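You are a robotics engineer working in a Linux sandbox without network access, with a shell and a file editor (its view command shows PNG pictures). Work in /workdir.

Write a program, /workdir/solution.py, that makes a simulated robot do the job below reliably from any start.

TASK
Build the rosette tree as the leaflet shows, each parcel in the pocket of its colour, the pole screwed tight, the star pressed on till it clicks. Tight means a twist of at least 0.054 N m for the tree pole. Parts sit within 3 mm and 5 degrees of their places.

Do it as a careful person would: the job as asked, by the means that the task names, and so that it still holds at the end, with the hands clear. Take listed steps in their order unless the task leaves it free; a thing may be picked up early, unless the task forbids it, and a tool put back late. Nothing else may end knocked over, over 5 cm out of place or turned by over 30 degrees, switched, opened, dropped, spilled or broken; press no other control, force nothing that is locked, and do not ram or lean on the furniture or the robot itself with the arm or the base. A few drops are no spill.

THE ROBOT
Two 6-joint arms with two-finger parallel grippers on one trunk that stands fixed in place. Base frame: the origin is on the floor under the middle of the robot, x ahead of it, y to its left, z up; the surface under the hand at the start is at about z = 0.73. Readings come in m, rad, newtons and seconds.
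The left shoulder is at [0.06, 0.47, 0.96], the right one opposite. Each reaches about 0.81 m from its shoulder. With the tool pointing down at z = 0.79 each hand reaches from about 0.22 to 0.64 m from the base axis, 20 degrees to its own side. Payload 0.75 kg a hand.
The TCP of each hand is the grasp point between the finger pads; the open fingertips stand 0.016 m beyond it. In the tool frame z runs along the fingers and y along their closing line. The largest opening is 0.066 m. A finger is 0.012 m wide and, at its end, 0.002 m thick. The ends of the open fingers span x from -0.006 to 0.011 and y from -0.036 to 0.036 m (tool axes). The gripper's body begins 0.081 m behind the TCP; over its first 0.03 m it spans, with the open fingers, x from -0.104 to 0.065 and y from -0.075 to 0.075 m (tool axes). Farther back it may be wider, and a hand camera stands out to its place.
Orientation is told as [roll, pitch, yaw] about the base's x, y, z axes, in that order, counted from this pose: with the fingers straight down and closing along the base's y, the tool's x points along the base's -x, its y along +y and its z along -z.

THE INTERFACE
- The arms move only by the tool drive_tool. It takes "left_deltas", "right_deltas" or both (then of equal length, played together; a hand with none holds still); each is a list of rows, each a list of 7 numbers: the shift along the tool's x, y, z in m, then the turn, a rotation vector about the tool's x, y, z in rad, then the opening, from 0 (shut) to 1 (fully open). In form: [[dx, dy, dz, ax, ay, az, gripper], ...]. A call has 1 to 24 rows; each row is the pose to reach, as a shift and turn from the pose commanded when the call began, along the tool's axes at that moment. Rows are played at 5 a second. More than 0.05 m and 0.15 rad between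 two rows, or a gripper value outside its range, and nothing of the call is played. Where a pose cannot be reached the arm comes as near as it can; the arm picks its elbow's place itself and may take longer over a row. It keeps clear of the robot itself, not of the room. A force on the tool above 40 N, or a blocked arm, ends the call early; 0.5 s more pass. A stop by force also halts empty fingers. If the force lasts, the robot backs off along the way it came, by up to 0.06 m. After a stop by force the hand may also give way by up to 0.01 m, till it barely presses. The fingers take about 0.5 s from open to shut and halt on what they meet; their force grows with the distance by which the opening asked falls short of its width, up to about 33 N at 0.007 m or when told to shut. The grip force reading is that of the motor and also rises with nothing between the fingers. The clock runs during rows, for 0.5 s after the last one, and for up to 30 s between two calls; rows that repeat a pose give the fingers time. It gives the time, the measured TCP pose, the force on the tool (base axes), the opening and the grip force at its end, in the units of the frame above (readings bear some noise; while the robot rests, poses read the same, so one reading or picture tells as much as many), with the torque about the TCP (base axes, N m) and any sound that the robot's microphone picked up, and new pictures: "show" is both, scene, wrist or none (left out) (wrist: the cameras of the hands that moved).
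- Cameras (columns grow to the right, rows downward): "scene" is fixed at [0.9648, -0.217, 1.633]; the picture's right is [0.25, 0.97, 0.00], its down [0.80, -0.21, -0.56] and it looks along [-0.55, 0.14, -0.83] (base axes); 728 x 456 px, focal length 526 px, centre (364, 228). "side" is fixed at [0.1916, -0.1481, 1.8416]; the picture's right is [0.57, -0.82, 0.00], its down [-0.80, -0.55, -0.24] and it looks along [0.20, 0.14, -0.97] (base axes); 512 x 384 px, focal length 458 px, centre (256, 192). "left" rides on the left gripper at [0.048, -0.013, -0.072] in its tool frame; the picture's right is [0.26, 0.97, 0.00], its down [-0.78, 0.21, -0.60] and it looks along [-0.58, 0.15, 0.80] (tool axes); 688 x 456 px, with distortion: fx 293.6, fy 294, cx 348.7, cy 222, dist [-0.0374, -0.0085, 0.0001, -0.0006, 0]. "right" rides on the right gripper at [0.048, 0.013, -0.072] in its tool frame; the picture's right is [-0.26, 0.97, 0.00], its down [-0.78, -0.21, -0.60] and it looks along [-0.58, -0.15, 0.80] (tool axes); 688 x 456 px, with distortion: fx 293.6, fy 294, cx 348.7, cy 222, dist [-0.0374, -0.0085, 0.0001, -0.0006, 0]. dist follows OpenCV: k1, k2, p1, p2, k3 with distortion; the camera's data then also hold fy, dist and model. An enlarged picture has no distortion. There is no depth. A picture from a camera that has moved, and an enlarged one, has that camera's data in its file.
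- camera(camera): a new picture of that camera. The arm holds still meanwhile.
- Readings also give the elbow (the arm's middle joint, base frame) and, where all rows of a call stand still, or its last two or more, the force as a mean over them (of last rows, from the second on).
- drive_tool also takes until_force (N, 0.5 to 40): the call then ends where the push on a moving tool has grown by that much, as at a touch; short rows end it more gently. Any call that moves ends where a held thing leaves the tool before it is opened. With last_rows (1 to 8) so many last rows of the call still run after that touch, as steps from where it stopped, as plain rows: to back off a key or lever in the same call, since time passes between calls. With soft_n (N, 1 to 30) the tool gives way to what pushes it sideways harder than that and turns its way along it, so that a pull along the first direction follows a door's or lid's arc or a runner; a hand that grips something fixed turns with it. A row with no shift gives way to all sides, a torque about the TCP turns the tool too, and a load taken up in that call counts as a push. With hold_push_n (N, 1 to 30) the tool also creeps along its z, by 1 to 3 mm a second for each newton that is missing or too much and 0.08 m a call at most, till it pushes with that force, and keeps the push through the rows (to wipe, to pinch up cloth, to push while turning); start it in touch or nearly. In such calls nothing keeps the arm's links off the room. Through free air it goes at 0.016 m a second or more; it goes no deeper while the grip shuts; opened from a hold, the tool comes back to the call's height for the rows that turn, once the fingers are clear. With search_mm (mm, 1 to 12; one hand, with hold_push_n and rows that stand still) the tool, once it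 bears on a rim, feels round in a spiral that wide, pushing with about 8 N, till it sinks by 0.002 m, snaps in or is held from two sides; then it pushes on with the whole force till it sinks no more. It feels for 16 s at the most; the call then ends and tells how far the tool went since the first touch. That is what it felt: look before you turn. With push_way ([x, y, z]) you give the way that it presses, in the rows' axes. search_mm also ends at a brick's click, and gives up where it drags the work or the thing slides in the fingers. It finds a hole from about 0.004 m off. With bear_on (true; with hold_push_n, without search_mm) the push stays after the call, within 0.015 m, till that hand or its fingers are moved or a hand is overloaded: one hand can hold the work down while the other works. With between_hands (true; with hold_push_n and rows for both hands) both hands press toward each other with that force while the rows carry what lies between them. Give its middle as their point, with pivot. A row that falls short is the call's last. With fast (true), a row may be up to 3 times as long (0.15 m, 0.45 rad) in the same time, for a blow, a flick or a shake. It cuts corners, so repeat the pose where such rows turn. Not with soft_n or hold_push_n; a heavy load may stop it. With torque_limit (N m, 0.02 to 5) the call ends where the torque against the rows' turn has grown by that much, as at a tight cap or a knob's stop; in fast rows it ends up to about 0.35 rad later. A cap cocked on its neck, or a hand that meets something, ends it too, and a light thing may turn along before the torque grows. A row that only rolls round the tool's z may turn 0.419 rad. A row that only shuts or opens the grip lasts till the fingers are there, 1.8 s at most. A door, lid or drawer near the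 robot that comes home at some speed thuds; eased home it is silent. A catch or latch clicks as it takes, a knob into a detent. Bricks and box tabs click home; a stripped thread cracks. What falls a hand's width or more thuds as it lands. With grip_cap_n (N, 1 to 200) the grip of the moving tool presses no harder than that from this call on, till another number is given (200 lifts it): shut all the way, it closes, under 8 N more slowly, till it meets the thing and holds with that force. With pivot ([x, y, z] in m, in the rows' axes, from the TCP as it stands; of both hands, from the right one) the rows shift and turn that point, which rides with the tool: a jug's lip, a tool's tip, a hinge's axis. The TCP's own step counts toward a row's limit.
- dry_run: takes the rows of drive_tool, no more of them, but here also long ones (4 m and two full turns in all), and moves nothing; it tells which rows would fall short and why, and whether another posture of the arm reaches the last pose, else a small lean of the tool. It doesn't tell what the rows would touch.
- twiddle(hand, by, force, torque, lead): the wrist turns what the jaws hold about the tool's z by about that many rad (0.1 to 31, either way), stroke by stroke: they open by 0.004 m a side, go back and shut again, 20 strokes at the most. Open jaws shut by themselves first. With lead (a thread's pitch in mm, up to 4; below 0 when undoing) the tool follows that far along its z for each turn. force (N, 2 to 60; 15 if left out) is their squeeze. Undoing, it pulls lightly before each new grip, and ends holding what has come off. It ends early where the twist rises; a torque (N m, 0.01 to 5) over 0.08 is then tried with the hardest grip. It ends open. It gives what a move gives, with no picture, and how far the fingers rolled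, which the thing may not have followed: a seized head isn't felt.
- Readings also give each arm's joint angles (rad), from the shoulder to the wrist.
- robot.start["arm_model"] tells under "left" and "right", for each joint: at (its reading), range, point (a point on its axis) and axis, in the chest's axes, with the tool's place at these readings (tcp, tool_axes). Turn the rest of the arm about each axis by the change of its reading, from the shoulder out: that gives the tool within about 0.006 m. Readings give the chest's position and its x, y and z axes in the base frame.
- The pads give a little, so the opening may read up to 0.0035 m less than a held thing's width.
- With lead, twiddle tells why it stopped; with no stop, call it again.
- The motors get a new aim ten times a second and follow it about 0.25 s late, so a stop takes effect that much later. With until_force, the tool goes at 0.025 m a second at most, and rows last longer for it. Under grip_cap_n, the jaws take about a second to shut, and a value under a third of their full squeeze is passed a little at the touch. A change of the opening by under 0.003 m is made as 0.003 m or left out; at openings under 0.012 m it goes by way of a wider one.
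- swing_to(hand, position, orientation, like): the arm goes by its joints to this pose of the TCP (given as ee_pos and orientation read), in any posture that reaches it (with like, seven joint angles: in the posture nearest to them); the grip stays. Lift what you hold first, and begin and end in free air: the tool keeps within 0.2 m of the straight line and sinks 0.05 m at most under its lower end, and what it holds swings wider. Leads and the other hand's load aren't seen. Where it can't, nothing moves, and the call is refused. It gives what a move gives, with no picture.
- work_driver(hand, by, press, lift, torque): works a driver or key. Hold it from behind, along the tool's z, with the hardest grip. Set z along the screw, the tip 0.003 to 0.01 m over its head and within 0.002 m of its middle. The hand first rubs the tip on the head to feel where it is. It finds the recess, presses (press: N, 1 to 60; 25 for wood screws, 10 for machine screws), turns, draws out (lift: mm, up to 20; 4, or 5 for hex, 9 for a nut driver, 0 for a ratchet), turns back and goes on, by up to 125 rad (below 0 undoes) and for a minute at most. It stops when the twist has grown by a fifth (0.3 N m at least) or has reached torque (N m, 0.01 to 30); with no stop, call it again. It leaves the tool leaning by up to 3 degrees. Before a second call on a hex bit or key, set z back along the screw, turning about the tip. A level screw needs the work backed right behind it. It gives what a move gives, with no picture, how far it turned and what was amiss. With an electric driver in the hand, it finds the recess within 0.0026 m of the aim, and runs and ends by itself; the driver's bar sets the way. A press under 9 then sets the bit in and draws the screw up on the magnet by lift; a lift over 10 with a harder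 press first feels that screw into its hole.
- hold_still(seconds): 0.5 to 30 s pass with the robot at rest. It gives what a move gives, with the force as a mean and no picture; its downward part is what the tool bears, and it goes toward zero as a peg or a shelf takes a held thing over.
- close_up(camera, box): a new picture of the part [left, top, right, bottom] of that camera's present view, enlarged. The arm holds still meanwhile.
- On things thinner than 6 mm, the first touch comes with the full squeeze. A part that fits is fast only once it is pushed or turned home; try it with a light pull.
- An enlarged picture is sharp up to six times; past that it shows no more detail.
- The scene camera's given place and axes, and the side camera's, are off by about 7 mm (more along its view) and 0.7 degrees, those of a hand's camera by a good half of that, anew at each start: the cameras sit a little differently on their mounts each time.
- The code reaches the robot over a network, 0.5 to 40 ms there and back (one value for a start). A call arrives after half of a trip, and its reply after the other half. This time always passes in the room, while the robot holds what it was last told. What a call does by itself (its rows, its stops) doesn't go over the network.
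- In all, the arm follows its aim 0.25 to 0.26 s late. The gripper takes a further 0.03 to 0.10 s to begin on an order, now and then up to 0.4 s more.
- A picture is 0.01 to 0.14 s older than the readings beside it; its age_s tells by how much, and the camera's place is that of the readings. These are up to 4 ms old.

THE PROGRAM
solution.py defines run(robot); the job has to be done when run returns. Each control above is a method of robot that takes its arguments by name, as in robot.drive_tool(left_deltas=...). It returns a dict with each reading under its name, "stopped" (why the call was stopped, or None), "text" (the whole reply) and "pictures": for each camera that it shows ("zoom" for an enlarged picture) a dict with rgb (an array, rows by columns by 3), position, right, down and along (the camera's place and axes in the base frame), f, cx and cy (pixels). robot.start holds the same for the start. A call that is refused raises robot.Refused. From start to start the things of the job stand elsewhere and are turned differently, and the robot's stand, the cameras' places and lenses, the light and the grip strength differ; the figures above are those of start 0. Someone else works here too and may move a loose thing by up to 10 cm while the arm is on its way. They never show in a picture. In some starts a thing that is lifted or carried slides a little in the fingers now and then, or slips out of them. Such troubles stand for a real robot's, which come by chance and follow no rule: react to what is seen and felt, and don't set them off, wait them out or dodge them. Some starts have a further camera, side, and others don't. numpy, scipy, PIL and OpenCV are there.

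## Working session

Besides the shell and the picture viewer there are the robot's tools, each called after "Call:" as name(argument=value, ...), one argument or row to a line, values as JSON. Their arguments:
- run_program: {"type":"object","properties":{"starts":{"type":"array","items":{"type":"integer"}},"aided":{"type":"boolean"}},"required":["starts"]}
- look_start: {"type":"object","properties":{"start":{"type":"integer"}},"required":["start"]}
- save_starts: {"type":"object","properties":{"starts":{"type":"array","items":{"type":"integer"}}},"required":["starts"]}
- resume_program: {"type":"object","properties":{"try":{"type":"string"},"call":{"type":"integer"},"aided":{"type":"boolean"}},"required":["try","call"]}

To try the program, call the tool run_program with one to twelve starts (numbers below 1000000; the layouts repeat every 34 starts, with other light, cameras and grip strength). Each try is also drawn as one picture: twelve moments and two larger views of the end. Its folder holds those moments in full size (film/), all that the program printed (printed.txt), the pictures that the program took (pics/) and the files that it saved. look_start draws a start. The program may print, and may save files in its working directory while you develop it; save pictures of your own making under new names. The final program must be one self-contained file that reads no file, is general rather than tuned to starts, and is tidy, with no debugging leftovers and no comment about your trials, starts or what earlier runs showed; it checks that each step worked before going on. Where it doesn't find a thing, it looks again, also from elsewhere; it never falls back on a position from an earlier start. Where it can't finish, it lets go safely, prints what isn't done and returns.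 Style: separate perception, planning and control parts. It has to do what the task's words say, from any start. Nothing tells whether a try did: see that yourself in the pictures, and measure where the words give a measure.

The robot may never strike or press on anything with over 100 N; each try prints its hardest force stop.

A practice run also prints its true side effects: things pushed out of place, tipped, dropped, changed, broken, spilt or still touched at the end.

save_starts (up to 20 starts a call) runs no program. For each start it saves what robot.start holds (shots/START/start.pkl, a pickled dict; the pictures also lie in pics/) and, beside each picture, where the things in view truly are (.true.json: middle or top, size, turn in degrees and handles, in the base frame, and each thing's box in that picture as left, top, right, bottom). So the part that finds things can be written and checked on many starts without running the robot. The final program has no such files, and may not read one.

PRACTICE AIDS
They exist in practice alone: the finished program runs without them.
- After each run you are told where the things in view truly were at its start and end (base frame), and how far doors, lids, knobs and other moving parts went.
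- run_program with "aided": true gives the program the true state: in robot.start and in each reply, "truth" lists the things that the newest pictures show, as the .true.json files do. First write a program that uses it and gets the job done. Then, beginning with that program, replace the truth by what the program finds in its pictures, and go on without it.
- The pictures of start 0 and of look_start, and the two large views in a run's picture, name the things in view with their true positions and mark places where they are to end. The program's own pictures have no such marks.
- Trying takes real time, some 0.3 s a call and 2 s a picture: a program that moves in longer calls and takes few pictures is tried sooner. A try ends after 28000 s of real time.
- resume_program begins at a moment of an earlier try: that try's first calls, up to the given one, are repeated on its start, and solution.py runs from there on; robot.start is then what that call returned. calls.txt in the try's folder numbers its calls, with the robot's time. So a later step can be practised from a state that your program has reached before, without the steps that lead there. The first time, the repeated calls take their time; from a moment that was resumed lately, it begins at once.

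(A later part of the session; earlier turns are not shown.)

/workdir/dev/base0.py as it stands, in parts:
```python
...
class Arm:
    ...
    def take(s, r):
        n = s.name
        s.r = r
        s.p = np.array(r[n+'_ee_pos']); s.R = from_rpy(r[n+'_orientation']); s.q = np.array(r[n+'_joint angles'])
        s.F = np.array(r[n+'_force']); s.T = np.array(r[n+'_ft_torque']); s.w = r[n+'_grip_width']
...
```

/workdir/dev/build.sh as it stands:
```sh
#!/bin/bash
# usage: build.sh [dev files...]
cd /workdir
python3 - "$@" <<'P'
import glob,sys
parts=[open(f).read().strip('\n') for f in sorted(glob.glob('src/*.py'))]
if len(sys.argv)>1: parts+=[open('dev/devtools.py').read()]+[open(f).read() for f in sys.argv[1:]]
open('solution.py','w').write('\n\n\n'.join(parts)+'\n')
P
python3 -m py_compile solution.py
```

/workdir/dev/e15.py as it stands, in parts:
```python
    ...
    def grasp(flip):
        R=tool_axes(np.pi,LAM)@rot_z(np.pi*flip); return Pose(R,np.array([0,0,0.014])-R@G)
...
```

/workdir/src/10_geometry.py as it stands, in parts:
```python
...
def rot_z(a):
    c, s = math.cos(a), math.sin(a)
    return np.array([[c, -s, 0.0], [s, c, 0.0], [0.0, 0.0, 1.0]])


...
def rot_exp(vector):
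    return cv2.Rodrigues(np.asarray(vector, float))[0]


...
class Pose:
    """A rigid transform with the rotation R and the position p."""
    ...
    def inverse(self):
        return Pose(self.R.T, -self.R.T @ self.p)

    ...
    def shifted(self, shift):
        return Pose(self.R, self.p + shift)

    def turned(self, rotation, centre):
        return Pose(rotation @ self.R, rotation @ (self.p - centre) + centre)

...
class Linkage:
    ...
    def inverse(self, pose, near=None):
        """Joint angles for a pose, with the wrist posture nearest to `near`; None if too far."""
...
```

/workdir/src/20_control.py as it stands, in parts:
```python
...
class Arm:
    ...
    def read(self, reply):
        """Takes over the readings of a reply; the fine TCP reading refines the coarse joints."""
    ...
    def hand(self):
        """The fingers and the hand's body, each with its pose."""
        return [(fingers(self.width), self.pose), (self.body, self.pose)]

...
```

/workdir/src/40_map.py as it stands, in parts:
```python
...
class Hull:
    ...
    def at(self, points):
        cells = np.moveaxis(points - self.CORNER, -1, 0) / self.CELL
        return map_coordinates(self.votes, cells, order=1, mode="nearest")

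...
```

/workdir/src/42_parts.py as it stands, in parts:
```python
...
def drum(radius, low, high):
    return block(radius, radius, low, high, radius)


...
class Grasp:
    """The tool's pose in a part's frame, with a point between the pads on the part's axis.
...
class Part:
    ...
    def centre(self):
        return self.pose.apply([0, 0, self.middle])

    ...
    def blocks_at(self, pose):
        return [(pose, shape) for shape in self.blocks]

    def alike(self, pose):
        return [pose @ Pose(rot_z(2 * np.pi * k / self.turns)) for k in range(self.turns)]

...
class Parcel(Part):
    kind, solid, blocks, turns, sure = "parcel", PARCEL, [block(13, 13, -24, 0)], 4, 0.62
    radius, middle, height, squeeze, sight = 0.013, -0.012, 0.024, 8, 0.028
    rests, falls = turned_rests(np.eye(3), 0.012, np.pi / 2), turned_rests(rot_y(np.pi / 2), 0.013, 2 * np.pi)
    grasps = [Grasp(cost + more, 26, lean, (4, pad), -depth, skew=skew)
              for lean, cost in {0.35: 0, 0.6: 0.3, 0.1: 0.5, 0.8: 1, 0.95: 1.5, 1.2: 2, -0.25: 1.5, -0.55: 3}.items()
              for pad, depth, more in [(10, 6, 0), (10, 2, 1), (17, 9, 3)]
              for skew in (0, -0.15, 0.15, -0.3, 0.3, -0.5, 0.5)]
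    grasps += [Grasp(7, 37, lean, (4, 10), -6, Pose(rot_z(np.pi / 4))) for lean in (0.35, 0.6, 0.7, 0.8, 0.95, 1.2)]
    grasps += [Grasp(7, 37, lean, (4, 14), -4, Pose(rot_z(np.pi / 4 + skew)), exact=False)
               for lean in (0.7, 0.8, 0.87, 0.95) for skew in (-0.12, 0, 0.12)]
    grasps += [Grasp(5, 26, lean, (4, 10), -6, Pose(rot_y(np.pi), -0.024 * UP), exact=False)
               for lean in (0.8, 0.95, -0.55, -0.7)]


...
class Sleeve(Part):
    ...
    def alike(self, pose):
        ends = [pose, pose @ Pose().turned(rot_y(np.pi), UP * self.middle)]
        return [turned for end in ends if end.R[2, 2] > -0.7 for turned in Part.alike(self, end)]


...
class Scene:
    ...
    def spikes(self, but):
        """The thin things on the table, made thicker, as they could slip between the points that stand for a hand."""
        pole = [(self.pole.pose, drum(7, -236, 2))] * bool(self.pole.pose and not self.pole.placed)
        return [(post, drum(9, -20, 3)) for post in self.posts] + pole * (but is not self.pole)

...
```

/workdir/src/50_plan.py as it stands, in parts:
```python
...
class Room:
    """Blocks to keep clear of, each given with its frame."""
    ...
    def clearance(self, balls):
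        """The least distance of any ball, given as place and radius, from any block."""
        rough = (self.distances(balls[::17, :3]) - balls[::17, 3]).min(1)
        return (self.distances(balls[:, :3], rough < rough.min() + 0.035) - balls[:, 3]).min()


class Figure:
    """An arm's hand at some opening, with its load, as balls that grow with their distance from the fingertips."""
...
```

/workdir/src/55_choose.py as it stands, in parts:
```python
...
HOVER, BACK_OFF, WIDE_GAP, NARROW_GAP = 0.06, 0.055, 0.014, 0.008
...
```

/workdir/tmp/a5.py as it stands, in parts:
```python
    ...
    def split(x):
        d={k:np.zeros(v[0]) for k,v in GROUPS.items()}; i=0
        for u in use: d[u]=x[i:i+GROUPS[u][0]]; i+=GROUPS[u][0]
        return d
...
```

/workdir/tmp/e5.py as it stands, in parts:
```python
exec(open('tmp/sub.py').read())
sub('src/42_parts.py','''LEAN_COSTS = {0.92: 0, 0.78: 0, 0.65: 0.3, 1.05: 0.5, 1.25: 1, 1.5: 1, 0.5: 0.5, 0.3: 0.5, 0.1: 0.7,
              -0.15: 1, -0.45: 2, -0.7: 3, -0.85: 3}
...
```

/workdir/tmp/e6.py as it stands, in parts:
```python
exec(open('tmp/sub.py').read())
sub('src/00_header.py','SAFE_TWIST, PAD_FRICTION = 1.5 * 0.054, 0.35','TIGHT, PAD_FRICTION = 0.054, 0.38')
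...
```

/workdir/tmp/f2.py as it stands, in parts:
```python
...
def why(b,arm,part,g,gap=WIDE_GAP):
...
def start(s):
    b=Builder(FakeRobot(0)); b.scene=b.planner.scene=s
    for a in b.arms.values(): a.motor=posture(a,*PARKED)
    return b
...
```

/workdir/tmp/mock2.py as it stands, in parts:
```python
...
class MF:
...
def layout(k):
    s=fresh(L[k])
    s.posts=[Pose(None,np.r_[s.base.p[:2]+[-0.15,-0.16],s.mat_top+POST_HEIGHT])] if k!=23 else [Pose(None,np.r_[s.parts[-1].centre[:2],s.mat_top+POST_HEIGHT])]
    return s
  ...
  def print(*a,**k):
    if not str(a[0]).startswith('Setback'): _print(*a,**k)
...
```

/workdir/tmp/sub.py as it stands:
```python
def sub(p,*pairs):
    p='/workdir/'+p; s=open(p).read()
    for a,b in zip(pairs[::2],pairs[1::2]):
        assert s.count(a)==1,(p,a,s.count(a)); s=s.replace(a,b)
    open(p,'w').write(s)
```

```bash
cd /workdir && cat src/15_shapes.py | sed -n 1,192p; grep -n "body_points" src/*.py
```

```text
# =============================================================================================
# The shapes of the parts and of the hand
# =============================================================================================

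class Solid:
    """A surface of quadrilaterals that knows which of its edges a camera sees.

    Each loft is a stack of closed rings, listed so that the outside is on the right when one
    walks along the rings' own way (counter-clockwise) with the next ring overhead. It comes with
    one material per band; bands whose material is None only hide other things.
    """

    def __init__(self, *lofts):
        self.lofts, quads, materials, edges, sides = lofts, [], [], [], []
        for rings, bands in lofts:
            count, first = rings.shape[1], len(quads)
            for k, j in itertools.product(range(len(bands)), range(count)):
                here, after = first + k * count + j, (j + 1) % count
                quads.append([rings[k, j], rings[k, after], rings[k + 1, after], rings[k + 1, j]])
                materials.append(bands[k])
                edges.append([rings[k, after], rings[k + 1, after]])
                sides.append([here, here - j + after])
                if k:
                    edges.append([rings[k, j], rings[k, after]])
                    sides.append([here, here - count])
        self.quads = np.array(quads)
        self.normals = unit(np.cross(self.quads[:, 2] - self.quads[:, 0], self.quads[:, 3] - self.quads[:, 1]))
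        drawn = np.array([m is not None for m in materials])[np.array(sides)].all(1)
        self.edges, self.sides = np.array(edges)[drawn], np.array(sides)[drawn]
        self.sharp = (self.normals[self.sides[:, 0]] * self.normals[self.sides[:, 1]]).sum(1) < 0.8

    @property
    def middle(self):
        return self.edges.mean((0, 1))

    def joined(self, others):
        """This solid together with others, each given with its pose in this one's frame."""
        lofts = [(pose.apply(rings), bands) for other, pose in others for rings, bands in other.lofts]
        return Solid(*self.lofts, *lofts)

    def squashed(self, factor):
        """This solid made narrower along y."""
        return Solid(*((rings * [1, factor, 1], bands) for rings, bands in self.lofts))

    def cloud(self, spacing):
        """Points all over the surface, about `spacing` apart."""
        points = []
        for a, b, c, d in self.quads:
            u, v = (np.linspace(0, 1, int(np.linalg.norm(spans, axis=1).max() / spacing) + 2)[:, None]
                    for spans in ([b - a, c - d], [d - a, c - b]))
            points.append(((a + u * (b - a)) * (1 - v[:, None]) + (d + u * (c - d)) * v[:, None]).reshape(-1, 3))
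        points = np.concatenate(points)
        return points[np.unique(np.round(points / spacing / 0.7), axis=0, return_index=True)[1]]

    def scatter(self, count, rng):
        """Random points of the surface, and the normals there."""
        a, b, c, d = np.moveaxis(self.quads, 1, 0)
        areas = np.linalg.norm(np.cross(c - a, d - b), axis=1)
        which, (u, v) = rng.choice(len(areas), count, p=areas / areas.sum()), rng.random((2, count, 1))
        a, b, c, d = np.moveaxis(self.quads[which], 1, 0)
        return (a + u * (b - a)) * (1 - v) + (d + u * (c - d)) * v, self.normals[which]

    def facing(self, eye):
        return ((eye - self.quads[:, 0]) * self.normals).sum(1) > 0

    def hides(self, points, eye):
        """Which points lie behind this solid, seen from `eye`."""
        front = self.facing(eye)
        quads, normals, rays = self.quads[front] - eye, self.normals[front], points - eye
        walls = np.cross(np.roll(quads, -1, axis=1), quads)
        within = (rays @ walls.reshape(-1, 3).T).reshape(len(points), len(quads), 4).min(2) >= -1e-14
        return (within & (rays @ normals.T < (quads[:, 0] * normals).sum(1) - 1.5e-4)).any(1)

    def outline(self, eye, spacing):
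        """Points and directions along the creases and contours that are seen from `eye`."""
        front = self.facing(eye)[self.sides].sum(1)
        edges = self.edges[(front == 1) | (self.sharp & (front == 2))]
        spans = edges[:, 1] - edges[:, 0]
        ends = np.cumsum(np.linalg.norm(spans, axis=1))
        places = np.arange(spacing / 2, ends[-1], spacing)
        which = np.searchsorted(ends, places)
        along = unit(spans[which])
        points = edges[which, 1] - along * (ends[which] - places)[:, None]
        seen = ~self.hides(points, eye)
        return points[seen], along[seen]


def ring(xy, z):
    return np.c_[xy, np.full(len(xy), z)]


def lathe(profile, bands, count=24):
    """A loft round the z axis through (radius, height) points in millimetres, from the foot up."""
    angles = np.arange(count) * 2 * np.pi / count
    circle = np.c_[np.cos(angles), np.sin(angles)] * 2 / (1 + math.cos(np.pi / count))
    return np.array([ring(r * circle, z) for r, z in profile]) / 1000, bands


def prism(polygon, profile, bands, centre=(0, 0)):
    """A loft of a polygon through (scale, height) points, in millimetres."""
    return np.array([ring(scale * np.array(polygon) + centre, z) for scale, z in profile]) / 1000, bands


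SQUARE = [(0.5, -0.5), (0.5, 0.5), (-0.5, 0.5), (-0.5, -0.5)]
CROSS = [rot_z(k * np.pi / 2)[:2, :2] @ corner
         for k in range(4) for corner in [(13.1, -2.05), (13.1, 2.05), (2.05, 2.05)]]
BORE = [(6.5, 0), (5.55, -0.95)]
POCKETS = [(colour, np.array([0.036 * x, 0.036 * y, -0.008]))
           for colour, x, y in [("blue", 1, 1), ("blue", -1, -1), ("red", 1, -1), ("red", -1, 1)]]
BASE_HEIGHT, POCKET_DEPTH, POLE_LENGTH, STUD_LENGTH, POST_HEIGHT = 0.022, 0.008, 0.230, 0.0065, 0.0105

# Each part's frame lies in the middle of its top; the star's at the mouth of its socket.
BEAD = Solid(lathe([(5.55, -9.05), (6.5, -10), (8.8, -10), (10.1, -8.5), (10.8, -6.7), (11, -5), (10.8, -3.3),
                    (10.1, -1.5), (8.8, 0)] + BORE + [(5.55, -9.05)], ["bore"] + ["red"] * 8 + ["bore"] * 2))
TRUNK = Solid(lathe([(0, -50), (13, -50), (13, -0.2), (12.8, 0)] + BORE + [(5.55, -49)], ["brown"] * 4 + ["bore"] * 2))
POLE = Solid(lathe([(0, -236.5), (3, -236.5), (3, -230), (5, -230), (5, -1.8), (3.2, 0), (0, 0)],
                   ["steel"] * 2 + ["wood"] * 4))
POLE_TOP = Solid(lathe([(5, -30), (5, -1.8), (3.2, 0), (0, 0)], ["wood"] * 3))
POLE_FOOT = Solid(lathe([(0, -6.5), (3, -6.5), (3, 0), (5, 0), (5, 60)], ["steel"] * 2 + ["wood"] * 2))
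POLE_ENDS = Solid(lathe([(0, -236.5), (3, -236.5), (3, -230), (5, -230), (5, -220), (5, -10), (5, -1.8), (3.2, 0),
                         (0, 0)], ["steel"] * 2 + ["wood"] * 2 + [None] + ["wood"] * 3))
POLE_HEEL = Solid(lathe([(0, 0), (5, 0), (5, 5)], ["wood"] * 2))
PARCEL = Solid(prism(SQUARE, [(0, -24), (23, -24), (26, -22.45), (26, 0), (0, 0)], ["paper"] * 4),
               prism(CROSS, [(1, -21.5), (1, 0.2), (0, 0.2)], ["ribbon"] * 2))
POST = Solid(lathe([(0, -10.5), (4, -10.5), (4, 0), (0, 0)], ["wood"] * 3))
LEAFLET = Solid(prism([(0, -215), (4, -215), (4, 215), (0, 215)], [(1, 0), (1, 330), (0.9, 331)], ["paper"] * 2))


def base_solid(size=120, pocket=27, hole=3.5):
    lofts = [prism(SQUARE, [(size, -8), (size, 0), (size - 1, 0)], ["brown"] * 2),
             lathe([(8, 0), (hole, 0), (hole, -8)], ["brown", "bore"])]
    for colour, floor in POCKETS:
        rings, bands = prism(SQUARE, [(size / 2, 0), (pocket, 0), (pocket, -8), (0, -8)],
                             ["brown", "brown", colour], 1000 * floor[:2])
        rings[0, :, :2] += np.sign(floor[:2]) * size / 4000 - floor[:2]
        lofts.append((rings, bands))
    return Solid(*lofts)


BASE = base_solid()


def rosette_solid(radius, foot):
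    """The hub in the hull of the pleats, which only hides things."""
    hull = [(0, -15), (radius, -foot), (radius, 5.4 - foot), (11.1, -11.7)]
    return Solid(lathe(hull + [(11, -11.6), (11, 0)] + BORE + [(5.55, -14)], [None] * 4 + ["wood"] * 2 + ["bore"] * 2))


def pleated_solid(radius, foot, count, phase):
    """The hub and the zigzag rim of a rosette whose pleats are turned by some share of a pleat."""
    rim = [(radius - 0.2, -foot - 0.1), (radius, -foot), (radius - 0.2, 0.1 - foot)]
    rings, bands = lathe([(10.5, -15.1), *rim, (10.5, -14.9)], [None, "card", "card", None], 2 * count)
    rings[:, ::2, 2] += np.array([3.3, 5.5, 5.5, 5.5, 3.3])[:, None] / 1000
    hub = lathe([(5.55, -15), (11, -15), (11, 0)] + BORE + [(5.55, -15)], [None] + ["wood"] * 2 + ["bore"] * 2)
    return Solid((rings @ rot_z(2 * np.pi * phase / count).T, bands), hub)


def star_solid():
    angles = np.pi / 2 + np.arange(10) * np.pi / 5
    points = np.c_[np.cos(angles), np.sin(angles)] * np.tile([25, 12.3], 5)[:, None]
    rings, bands = prism(points, [(0, -4), (1, -4), (1, 4), (0, 4)], ["glitter"] * 3, (0, 27))
    socket = lathe([(5.3, 10), (5.3, 1), (6.3, 0), (9.7, 0), (9.7, 16), (0, 16)], ["bore"] * 2 + ["gold"] * 3)
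    return Solid((rings[..., [2, 0, 1]], bands), socket)


STAR = star_solid()
PADS = np.array([0.004, 0.0, 0.012])


@functools.lru_cache(64)
def fingers(width):
    """Both fingers at an opening, in the tool's frame."""
    sections = [(-72, -20, 20, 7.5, 29), (-52, -29, 28, 6.8, 28), (-34, -22.5, 17, 5.0, 25), (16.3, -1.6, 8.3, 0, 1.6)]
    rings = np.array([ring([(x1, y0), (x1, y1), (x0, y1), (x0, y0)], z) for z, x0, x1, y0, y1 in sections])
    rings = np.r_[rings, rings[-1:] * 0 + rings[-1].mean(0)] / 1000 + [0, width / 2, 0]
    return Solid(*[(side + [0, 0.001, 0], [None] * 4) for side in (rings, rings[:, ::-1] * [1, -1, 1])])


def slab(outline, y0, y1):
    """A part of the hand: an outline in the tool's x and z, drawn out along y."""
    rings, bands = prism(outline, [(0, y0), (1, y0), (1, y1), (0, y1)], [None] * 3, np.zeros(2))
    rings[[0, -1], :, :2] = rings[1, :, :2].mean(0)
    return rings[..., [0, 2, 1]], bands


def hand_body(side):
    """The fingers' rail, the motor and wrist, the hand's camera, and the bracket opposite."""
    camera = 13 if side == "right" else -13
    return Solid(slab([(-35, -72), (30, -72), (30, -102), (-35, -102)], -75, 75),
                 slab([(-35, -102), (35, -102), (35, -225), (-35, -225)], -40, 40),
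                 slab([(43, -71), (65, -71), (65, -93), (30, -105), (30, -90)], camera - 14, camera + 14),
                 slab([(-35, -95), (-95, -88), (-104, -93), (-113, -115), (-80, -135), (-35, -125)], -35, 35))
src/20_control.py:45:        self.body_points = self.body.cloud(0.012)
src/50_plan.py:31:        points = [arm.body_points, fingers(opening).cloud(0.006)]
```

```bash
cd /workdir && cat src/20_control.py
```

```text
# =============================================================================================
# Control
# =============================================================================================

class Trouble(Exception):
    """A step did not go as planned."""


class Missing(Trouble):
    """A part is not where it was believed to be."""


class Askew(Trouble):
    """A part does not sit in the hand as it was believed to."""


class Blocked(Trouble):
    """A hand has run into something."""


class Arm:
    """Moves one arm to true poses, making up for its encoder offsets, sag and friction.

    `motor` holds the joint angles as the motors read them, `q` the true ones. `part` is what the
    hand holds and `hold` that part's pose in the tool's frame. `mate` is the other arm. While a part
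    is giving trouble, `visits` and `tries` list the places it has looked from and the grasps it has tried.
    """

    ROW_SHIFT, ROW_TURN, ROW_JOINT = 0.04, 0.13, 0.2
    AT_REST = np.array([3, 3, 3, 8, 8, 8]) * 1e-4
    STIFFNESS = np.array([58, 300, 380, 60, 60, 20])

    def __init__(self, robot, side):
        self.robot, self.side = robot, side
        self.links = Linkage(robot.start["arm_model"][side], robot.start["chest position"])
        self.offsets, self.lens_error = np.zeros(6), Pose()
        self.learned_lag = {1: np.zeros(6), -1: np.zeros(6)}
        self.opening, self.sounds, self.visits, self.tries, self.rested = FULL_OPENING, [], [], [], False
        self.part = self.hold = self.mate = self.reply = None
        self.read(robot.start)
        self.aim, self.aim_joints = self.links.forward(self.motor), self.motor.copy()
        self.lens = View(robot.start["pictures"][side], side)
        self.mount = self.aim.inverse() @ self.lens.read
        self.body = hand_body(side)
        self.body_points = self.body.cloud(0.012)

    # ----- readings

    def read(self, reply):
        """Takes over the readings of a reply; the fine TCP reading refines the coarse joints."""
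        def own(name):
            return reply[f"{self.side}_{name}"]
        coarse = self.links.from_readings(own("joint angles"))
        model = self.links.forward(coarse)
        axes = Rotation.from_euler("xyz", own("orientation")).as_matrix() @ TOOL_DOWN
        miss = np.r_[own("ee_pos") - model.p, rot_log(axes @ model.R.T)]
        weights = 1 / np.array([1e-4] * 3 + [1.2e-3] * 3)
        J = self.links.jacobian(coarse) * weights[:, None]
        self.motor = coarse + np.linalg.solve(J.T @ J + np.eye(6) / 7e-4 ** 2, J.T @ (miss * weights))
        self.width, self.squeeze, self.force = own("grip_width"), own("grasp_force"), np.array(own("force"))

    def note(self, reply):
        """Takes over the reply to a move of this arm; the other one has crept meanwhile."""
        self.read(reply)
        self.mate.read(reply)
        self.sounds += [line for line in reply["text"].splitlines() if line.startswith("heard")]
        self.reply, self.rested = reply, False

    @property
    def q(self):
        return self.motor + self.offsets

    @property
    def pose(self):
        return self.links.forward(self.q)

    @property
    def hand(self):
        """The fingers and the hand's body, each with its pose."""
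        return [(fingers(self.width), self.pose), (self.body, self.pose)]

    def lag(self, q, way):
        """How far each joint stands from its command while it turns in the direction `way`."""
        _, _, tool, axes = self.links.chain(q)
        upper, fore = math.sin(q[1] + 0.2), math.sin(q[1] + q[2])
        _, hand, _, roll, pitch, _ = axes @ np.cross(UP, tool.R[:, 2])
        rising = np.array([-3.2, -3.3 + 8 * upper + 1.1 * fore + 3.5 * hand, -4.5 + 4.2 * fore + 1.7 * hand,
                           -3.5 + 4.9 * roll - 1.1 * abs(roll), -4.5 + 4.9 * pitch - 1.1 * abs(pitch), -4.5])
        falling = np.array([2.4, 5.6 + 28.8 * upper + 21.5 * fore + 4.9 * hand, 14 * fore - 1.9 * hand,
                            4.5 + 4.9 * roll + 1.1 * abs(roll), 2.8 + 4.9 * pitch + 1.1 * abs(pitch), 3.0])
        return ((rising / 1000 + self.learned_lag[1]) * (1 + way)
                + (falling / 1000 + self.learned_lag[-1]) * (1 - way)) / 2

    # ----- moves

    def deltas(self, poses):
        """The argument of drive_tool that commands some poses."""
        steps = [self.aim.inverse() @ pose for pose in poses]
        rows = np.array([[*step.p, *rot_log(step.R), self.opening / FULL_OPENING] for step in steps])
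        return {f"{self.side}_deltas": rows.tolist()}

    def play(self, commands, **options):
        """Plays motor commands, one a row, in as few calls as the row limits allow."""
        rows, last = [], self.aim
        for command in commands:
            pose = self.links.forward(command)
            shift, turn = last.gap(pose)
            parts = int(max(shift / 0.049, turn / 0.147)) + 1
            rows += [last.towards(pose, k / parts) for k in range(1, parts)] + [pose]
            last = pose
        for first in range(0, len(rows), 24):
            batch = rows[first:first + 24]
            try:
                self.note(self.robot.drive_tool(**self.deltas(batch), **options))
            except self.robot.Refused as refusal:
                raise Trouble(f"a move of the {self.side} arm was refused: {refusal}") from None
            self.aim = batch[-1]
            if self.interrupted():
                gaps = [np.abs(command - self.aim_joints).max() for command in commands]
                return self.play(commands[np.argmin(gaps):], **options)
        self.aim_joints = np.array(commands[-1])

    def aim_at(self, q):
        """Goes by the joints to true angles, after which the command is known exactly; False if refused."""
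        command = q - self.offsets - self.lag(q, np.clip((q - self.q) / 0.01, -1, 1))
        pose = self.links.forward(command)
        angles = Rotation.from_matrix(pose.R @ TOOL_DOWN).as_euler("xyz")
        try:
            self.note(self.robot.swing_to(hand=self.side, position=pose.p.tolist(), orientation=angles.tolist(),
                                          like=self.links.to_readings(command)))
        except self.robot.Refused:
            return False
        self.aim, self.aim_joints = pose, command
        return True

    def halt(self):
        """Commands the place where the arm stands."""
        if not self.aim_at(self.q) or self.reply["stopped"]:
            self.aim, self.aim_joints = self.links.forward(self.motor), self.motor

    def check_load(self):
        if self.part and self.width < self.part.slimmest:
            part, self.part = self.part, None
            raise Missing(f"the {part.name} is not in the hand")

    def interrupted(self):
        """Whether the last move ended early on a false alarm; a real cause is raised."""
        stop, short = self.reply["stopped"], "out of reach" in self.reply["text"]
        if stop or short:
            self.halt()
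        self.check_load()
        if stop and "left the tool" not in stop:
            raise Blocked(f"the {self.side} arm did not get there: {stop}")
        if short and not stop:
            raise Trouble(f"a pose is out of the {self.side} arm's reach")
        return bool(stop)

    def swing(self, q):
        """Goes by the joints to true angles, in shorter legs where the long one is refused."""
        if not self.aim_at(q):
            if np.abs(q - self.q).max() < 0.1:
                raise Trouble(f"the {self.side} arm cannot swing there")
            self.swing((self.q + q) / 2)
            self.swing(q)
        elif self.interrupted():
            self.swing(q)

    def path(self, poses):
        """The true joint angles from here through some poses."""
        path = [self.q]
        for pose in poses:
            path.append(self.links.inverse(pose, path[-1]))
            if path[-1] is None:
                raise Trouble(f"a pose is out of the {self.side} arm's reach")
        return path

    def leading(self, path):
        """The motor commands for a path of true angles that begins here; they lead each joint by its friction."""
        return [q - self.offsets - self.lag(q, np.clip((q - before) / self.AT_REST / 2, -1, 1))
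                for before, q in zip(path, path[1:])]

    def through(self, poses, pace=1.0):
        """Goes through some poses in even rows."""
        points = [self.q]
        for target in self.path(poses)[1:]:
            start = points[-1]
            probes = [self.links.forward(start + (target - start) * k / 4) for k in range(5)]
            shift, turn = 4 * np.max([a.gap(b) for a, b in zip(probes, probes[1:])], axis=0)
            size = max(shift / self.ROW_SHIFT, turn / self.ROW_TURN, np.abs(target - start).max() / self.ROW_JOINT)
            count = int(size / pace) + 1
            points += [start + (target - start) * k / count for k in range(1, count + 1)]
        commands = self.leading(points)
        self.play(commands + commands[-1:])

    def turn_with_mate(self, centres, angle):
        """Takes both hands at once round an upright axis, which each knows by a point of its own."""
        turns = [rot_z(angle * share) for share in np.linspace(0, 1, int(abs(angle) / 0.09) + 2)[1:]]
        ours, theirs = (arm.leading(arm.path(arm.pose.turned(turn, centres[arm]) for turn in turns))
                        for arm in (self, self.mate))
        rows = [self.mate.links.forward(command) for command in theirs]
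        try:
            self.play(ours, **self.mate.deltas(rows))
        except Trouble:
            self.mate.halt()
            raise
        self.mate.aim, self.mate.aim_joints, self.mate.rested = rows[-1], theirs[-1], False

    def line(self, goal, pace):
        """Goes straight to a pose."""
        start = self.pose
        shift, turn = start.gap(goal)
        count = int(max(shift / 0.02, turn / 0.1)) + 1
        self.through([start.towards(goal, k / count) for k in range(1, count + 1)], pace)

    def nudge(self, goal, point=np.zeros(3), floor=-np.inf):
        """One short step to a pose near by; gives by how much a point of the tool's frame misses.

        While the point stays over the height `floor`, it is in free air, and the joints' lag is learned.
        """
        now, scale = self.pose, np.array([1, 1, 1, 0.06, 0.06, 0.06])
        miss = np.r_[goal.apply(point) - now.apply(point), rot_log(goal.R @ now.R.T)]
        J = self.links.jacobian(self.q)
        J[:3] += np.cross(J[3:].T, now.R @ point).T
        J *= scale[:, None]
        step = np.linalg.solve(J.T @ J + 0.012 ** 2 * np.eye(6), J.T @ (miss * scale))
        way = np.sign(step) * (np.abs(step) > self.AT_REST)
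        target = self.motor + step * np.abs(way)
        self.play([target - self.lag(self.q, way)] * 2)
        free = self.pose.apply(point)[2] > floor
        for sense, learned in self.learned_lag.items():
            learned[:3] += (0.5 * free * np.clip(self.motor - target, -0.008, 0.008) * (way == sense))[:3]
        return self.pose.apply(point) - goal.apply(point)

    def home_in(self, goal, point=np.zeros(3), lead=0.003 * UP, tolerance=0.0006):
        """Comes to a pose in shrinking steps from one side, until it is there within the tolerance."""
        for share in (1, 0.4, 0, 0, 0, 0, 0):
            miss = self.nudge(goal.shifted(share * lead), point)
            if not share and np.linalg.norm(miss * [1, 1, 0.6]) < tolerance:
                break

    def edge_to(self, goal, point, rim):
        """Steps down until it is in line with a pose, whether or not a rim at some height holds the point up."""
        floor = rim + 0.0012
        for count in range(6):
            miss = self.nudge(goal, point, floor)
            if np.linalg.norm(miss[:2]) < 0.0007 or (count >= 2 and self.pose.apply(point)[2] < floor):
                break
            goal = goal.shifted(min(miss[2], 0) * UP)

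    def press(self, rest, force):
        """Bears down with a force from the motor angles at which it rests on something."""
        J = self.links.jacobian(self.q)
        way = -np.sign(J[2]) * (np.abs(J[2]) > 0.02)
        self.play([rest - self.lag(self.q, way) - force * J[2] / self.STIFFNESS] * 2)

    def relax(self):
        """Takes the strain out of the joints, so that they creep less."""
        self.play([self.motor - self.lag(self.q, 0)])
        self.rested = True

    def grip(self, opening, rows=3, **options):
        """Sets the fingers' opening, in metres, and waits for them."""
        self.opening = opening
        self.play([self.aim_joints] * rows, **options)

    # ----- the hand's camera

    def true_camera(self, view):
        """Where the camera truly was when it took a picture."""
        mount = self.links.forward(view.motor).inverse() @ view.read
        return self.links.forward(view.motor + self.offsets) @ self.lens_error @ mount

    def camera_at(self, tool):
        """The hand's camera as it stands, or would stand, with the tool at a pose."""
        self.lens.pose = tool @ self.lens_error @ self.mount
        return self.lens

    def look(self, point=None, radius=None):
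        """Takes a picture at rest, enlarged to a radius round a point if those are given."""
        if not self.rested:
            self.relax()
        if point is None:
            reply = self.robot.camera(camera=self.side)
        else:
            lens = self.camera_at(self.pose)
            size = np.array(lens.size)
            zoom = np.clip(size[1] / 2 / lens.K[0, 0] * np.linalg.norm(point - lens.pose.p) / radius, 1, 6)
            corner = np.clip(lens.project(point) - size / zoom / 2, 0, size - size / zoom)
            reply = self.robot.close_up(camera=self.side, box=np.r_[corner, corner + size / zoom].astype(int).tolist())
        view = View(reply["pictures"][self.side if point is None else "zoom"], self.side)
        view.motor, view.tool, view.width = self.motor, self.pose, self.width
        view.pose = self.true_camera(view)
        view.screens = [(fingers(self.width), view.tool)]
        return view
```

```bash
cd /workdir && cat > tmp/f6.py <<'EOF'
exec(open('tmp/f2.py').read())
b=start(layout(8)); S=b.scene; p=max(S.parts[:4],key=lambda p:p.centre[0]); a=b.arms['right']
print(a.links.limits.round(2).tolist())
for lean in (0.8,0.87,0.91,0.95):
  for pad,depth in ((14,2),):
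    for sk in (-0.26,-0.3,-0.34,-0.38,-0.42,-0.5):
        g=Grasp(0,32,lean,(4,pad),-depth,Pose(rot_z(sk)))
        for pose in p.alike(p.pose):
            t=pose@g.pose; h=np.degrees(math.atan2(t.R[1,2],t.R[0,2]))
            if abs(h-15)<30:
                q=a.links.inverse(t,np.zeros(6))
                print(lean,sk,round(h),None if q is None else q.round(2), [x[1] for x in why(b,a,p,g,NARROW_GAP) if abs(float(x[1].split()[2][1:])-15)<30][:1])
EOF
OMP_NUM_THREADS=1 python3 tmp/f6.py
```

```text
[[-2.95, 2.95], [-1.72, 1.2], [0.13, 3.01], [-2.95, 2.95], [-1.73, 2.1], [-2.95, 2.95]]
0.8 -0.26 22 [ 0.75  1.18  0.76 -0.55  0.5   0.75] ['r l0.80 h22 pc3.7 pole4:-3']
0.8 -0.3 20 [ 0.76  1.19  0.73 -0.59  0.54  0.81] ['r l0.80 h20 pc5.0 pole4:-1']
0.8 -0.34 18 [ 0.77  1.21  0.7  -0.62  0.58  0.87] []
0.8 -0.38 16 [ 0.78  1.23  0.66 -0.64  0.62  0.91] []
0.8 -0.42 13 [ 0.79  1.25  0.61 -0.66  0.67  0.95] []
0.8 -0.5 9 [ 0.8   1.31  0.49 -0.67  0.78  1.  ] []
0.87 -0.26 22 [ 0.75  1.15  0.85 -0.76  0.4   0.96] ['r l0.87 h22 pc1.6 pole4:-3']
0.87 -0.3 20 [ 0.77  1.17  0.83 -0.79  0.45  1.02] ['r l0.87 h20 pc2.2 pole4:-1']
0.87 -0.34 18 [ 0.78  1.18  0.8  -0.82  0.49  1.07] ['r l0.87 h18 pc3.4 pole4:1']
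0.87 -0.38 16 [ 0.79  1.2   0.76 -0.83  0.54  1.1 ] []
0.87 -0.42 13 [ 0.79  1.22  0.72 -0.84  0.58  1.13] []
0.87 -0.5 9 [ 0.81  1.27  0.62 -0.83  0.69  1.17] []
0.91 -0.26 22 [ 0.76  1.15  0.89 -0.92  0.36  1.12] ['r l0.91 h22 pc1.2 base:1 pole4:-3']
0.91 -0.3 20 [ 0.77  1.16  0.87 -0.94  0.41  1.17] ['r l0.91 h20 pc1.6 base:1 pole4:-1']
0.91 -0.34 18 [ 0.78  1.17  0.84 -0.95  0.45  1.2 ] ['r l0.91 h18 pc2.4 base:1 pole4:1']
0.91 -0.38 16 [ 0.79  1.19  0.81 -0.95  0.5   1.23] ['r l0.91 h16 pc3.8 base:1 pole4:3']
0.91 -0.42 13 [ 0.8   1.2   0.77 -0.95  0.55  1.25] []
0.91 -0.5 9 [ 0.82  1.25  0.67 -0.93  0.65  1.27] []
0.95 -0.26 22 [ 0.76  1.14  0.93 -1.11  0.34  1.31] ['r l0.95 h22 pc1.2 base:-3 pole4:-3']
0.95 -0.3 20 [ 0.77  1.15  0.91 -1.11  0.38  1.33] ['r l0.95 h20 pc1.3 base:-3 pole4:-1']
0.95 -0.34 18 [ 0.78  1.16  0.88 -1.1   0.43  1.35] ['r l0.95 h18 pc1.9 base:-3 pole4:2']
0.95 -0.38 16 [ 0.79  1.18  0.85 -1.09  0.48  1.36] ['r l0.95 h16 pc3.0 base:-3']
0.95 -0.42 13 [ 0.8   1.2   0.81 -1.08  0.53  1.37] []
0.95 -0.5 9 [ 0.82  1.24  0.72 -1.04  0.63  1.38] []
```

```bash
cd /workdir && cat > tmp/e1.py <<'EOF'
exec(open('tmp/sub.py').read())
sub('src/42_parts.py','''    grasps += [Grasp(7, 37, lean, (4, 10), -6, Pose''','''    grasps += [Grasp(4, 26, 0.87, (4, 14), -4, skew=skew) for skew in np.linspace(-0.575, 0.575, 24)]
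    grasps += [Grasp(7, 37, lean, (4, 10), -6, Pose''')
sub('src/42_parts.py','''        """The thin things on the table, made thicker, as they could slip between the points that stand for a hand."""
        pole = [(self.pole.pose, drum(7, -236, 2))]''','''        """The thin things on the table, which could slip between the points that stand for a hand."""
        pole = [(self.pole.pose, drum(4.5, -236, 2))]''')
EOF
python3 tmp/e1.py && dev/build.sh dev/harness.py && cat > tmp/f7.py <<'EOF'
exec(open('tmp/f2.py').read())
k=int(sys.argv[1]); rng=np.random.default_rng(k)
for n in range(14):
    b=start(layout(k)); S=b.scene; p=max(S.parts[:4],key=lambda p:p.centre[0])
    p.pose=p.pose.turned(rot_z(rng.normal(0,0.06)),p.centre).shifted(np.r_[rng.normal(0,0.0015,2),0])
    S.pole.pose=S.pole.pose.turned(rot_exp(np.r_[rng.normal(0,0.008,2),0]),S.cup.p)
    t=time.process_time()
    takes=sorted(filter(None,[b.planner.take(a,p,g,p.pose) for a in b.arms.values() for g in p.grasps]),key=lambda r:r.cost)
    if takes:
        r=takes[0]; F=Figure(r.arm,r.opening); T=r.poses[-1]
        print(k,len(takes),'cost %.1f lean %.2f h %.0f pole %.1f'%(r.cost,r.grasp.lean,np.degrees(math.atan2(T.R[1,2],T.R[0,2])),1e3*min(Room(S.pole.blocks_at(S.pole.pose)).clearance(F.at(q)) for q in r.joints)),'cpu %.1f'%(time.process_time()-t))
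    else: print(k,'none')
EOF
(OMP_NUM_THREADS=1 python3 tmp/f7.py 8 > tmp/o8.txt &  OMP_NUM_THREADS=1 python3 tmp/f7.py 20 > tmp/o20.txt; wait); cat tmp/o8.txt tmp/o20.txt
```

```text
8 3 cost 18.0 lean 0.87 h 16 pole 0.5 cpu 2.2
8 4 cost 13.4 lean 0.87 h 18 pole 2.9 cpu 2.2
8 5 cost 14.1 lean 0.87 h 18 pole 2.6 cpu 2.2
8 5 cost 15.1 lean 0.87 h 18 pole 2.3 cpu 2.2
8 2 cost 28.0 lean 0.87 h 17 pole -1.2 cpu 2.2
8 3 cost 20.3 lean 0.87 h 18 pole 0.1 cpu 2.2
8 5 cost 13.1 lean 0.87 h 19 pole 1.6 cpu 2.2
8 2 cost 34.7 lean 0.87 h 30 pole -2.8 cpu 2.1
8 2 cost 28.6 lean 0.87 h 17 pole -1.4 cpu 2.2
8 3 cost 17.9 lean 0.87 h 19 pole 0.7 cpu 2.2
8 3 cost 28.0 lean 0.87 h 18 pole -1.3 cpu 2.2
8 3 cost 15.4 lean 0.87 h 22 pole 0.9 cpu 2.2
8 4 cost 14.1 lean 0.87 h 19 pole 1.9 cpu 2.3
8 4 cost 17.0 lean 0.87 h 17 pole 0.7 cpu 2.2
20 5 cost 15.4 lean 0.87 h 18 pole 2.9 cpu 2.2
20 5 cost 14.1 lean 0.87 h 18 pole 2.2 cpu 2.2
20 4 cost 27.7 lean 0.87 h 19 pole -1.2 cpu 2.2
20 3 cost 15.6 lean 0.87 h 17 pole 2.7 cpu 2.2
20 4 cost 36.0 lean 0.87 h 22 pole -2.7 cpu 2.1
20 4 cost 13.9 lean 0.87 h 18 pole 2.4 cpu 2.1
20 2 cost 18.4 lean 0.87 h 19 pole 0.5 cpu 2.1
20 2 cost 24.8 lean 0.87 h 18 pole -0.6 cpu 2.0
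20 2 cost 32.1 lean 0.87 h 21 pole -1.9 cpu 2.0
20 3 cost 15.4 lean 0.87 h 19 pole 1.4 cpu 2.1
20 4 cost 20.8 lean 0.87 h 22 pole -0.0 cpu 2.0
20 5 cost 16.9 lean 0.87 h 16 pole 2.1 cpu 2.1
20 2 cost 16.2 lean 0.87 h 19 pole 1.5 cpu 2.0
20 4 cost 15.0 lean 0.87 h 15 pole 2.7 cpu 2.1
```

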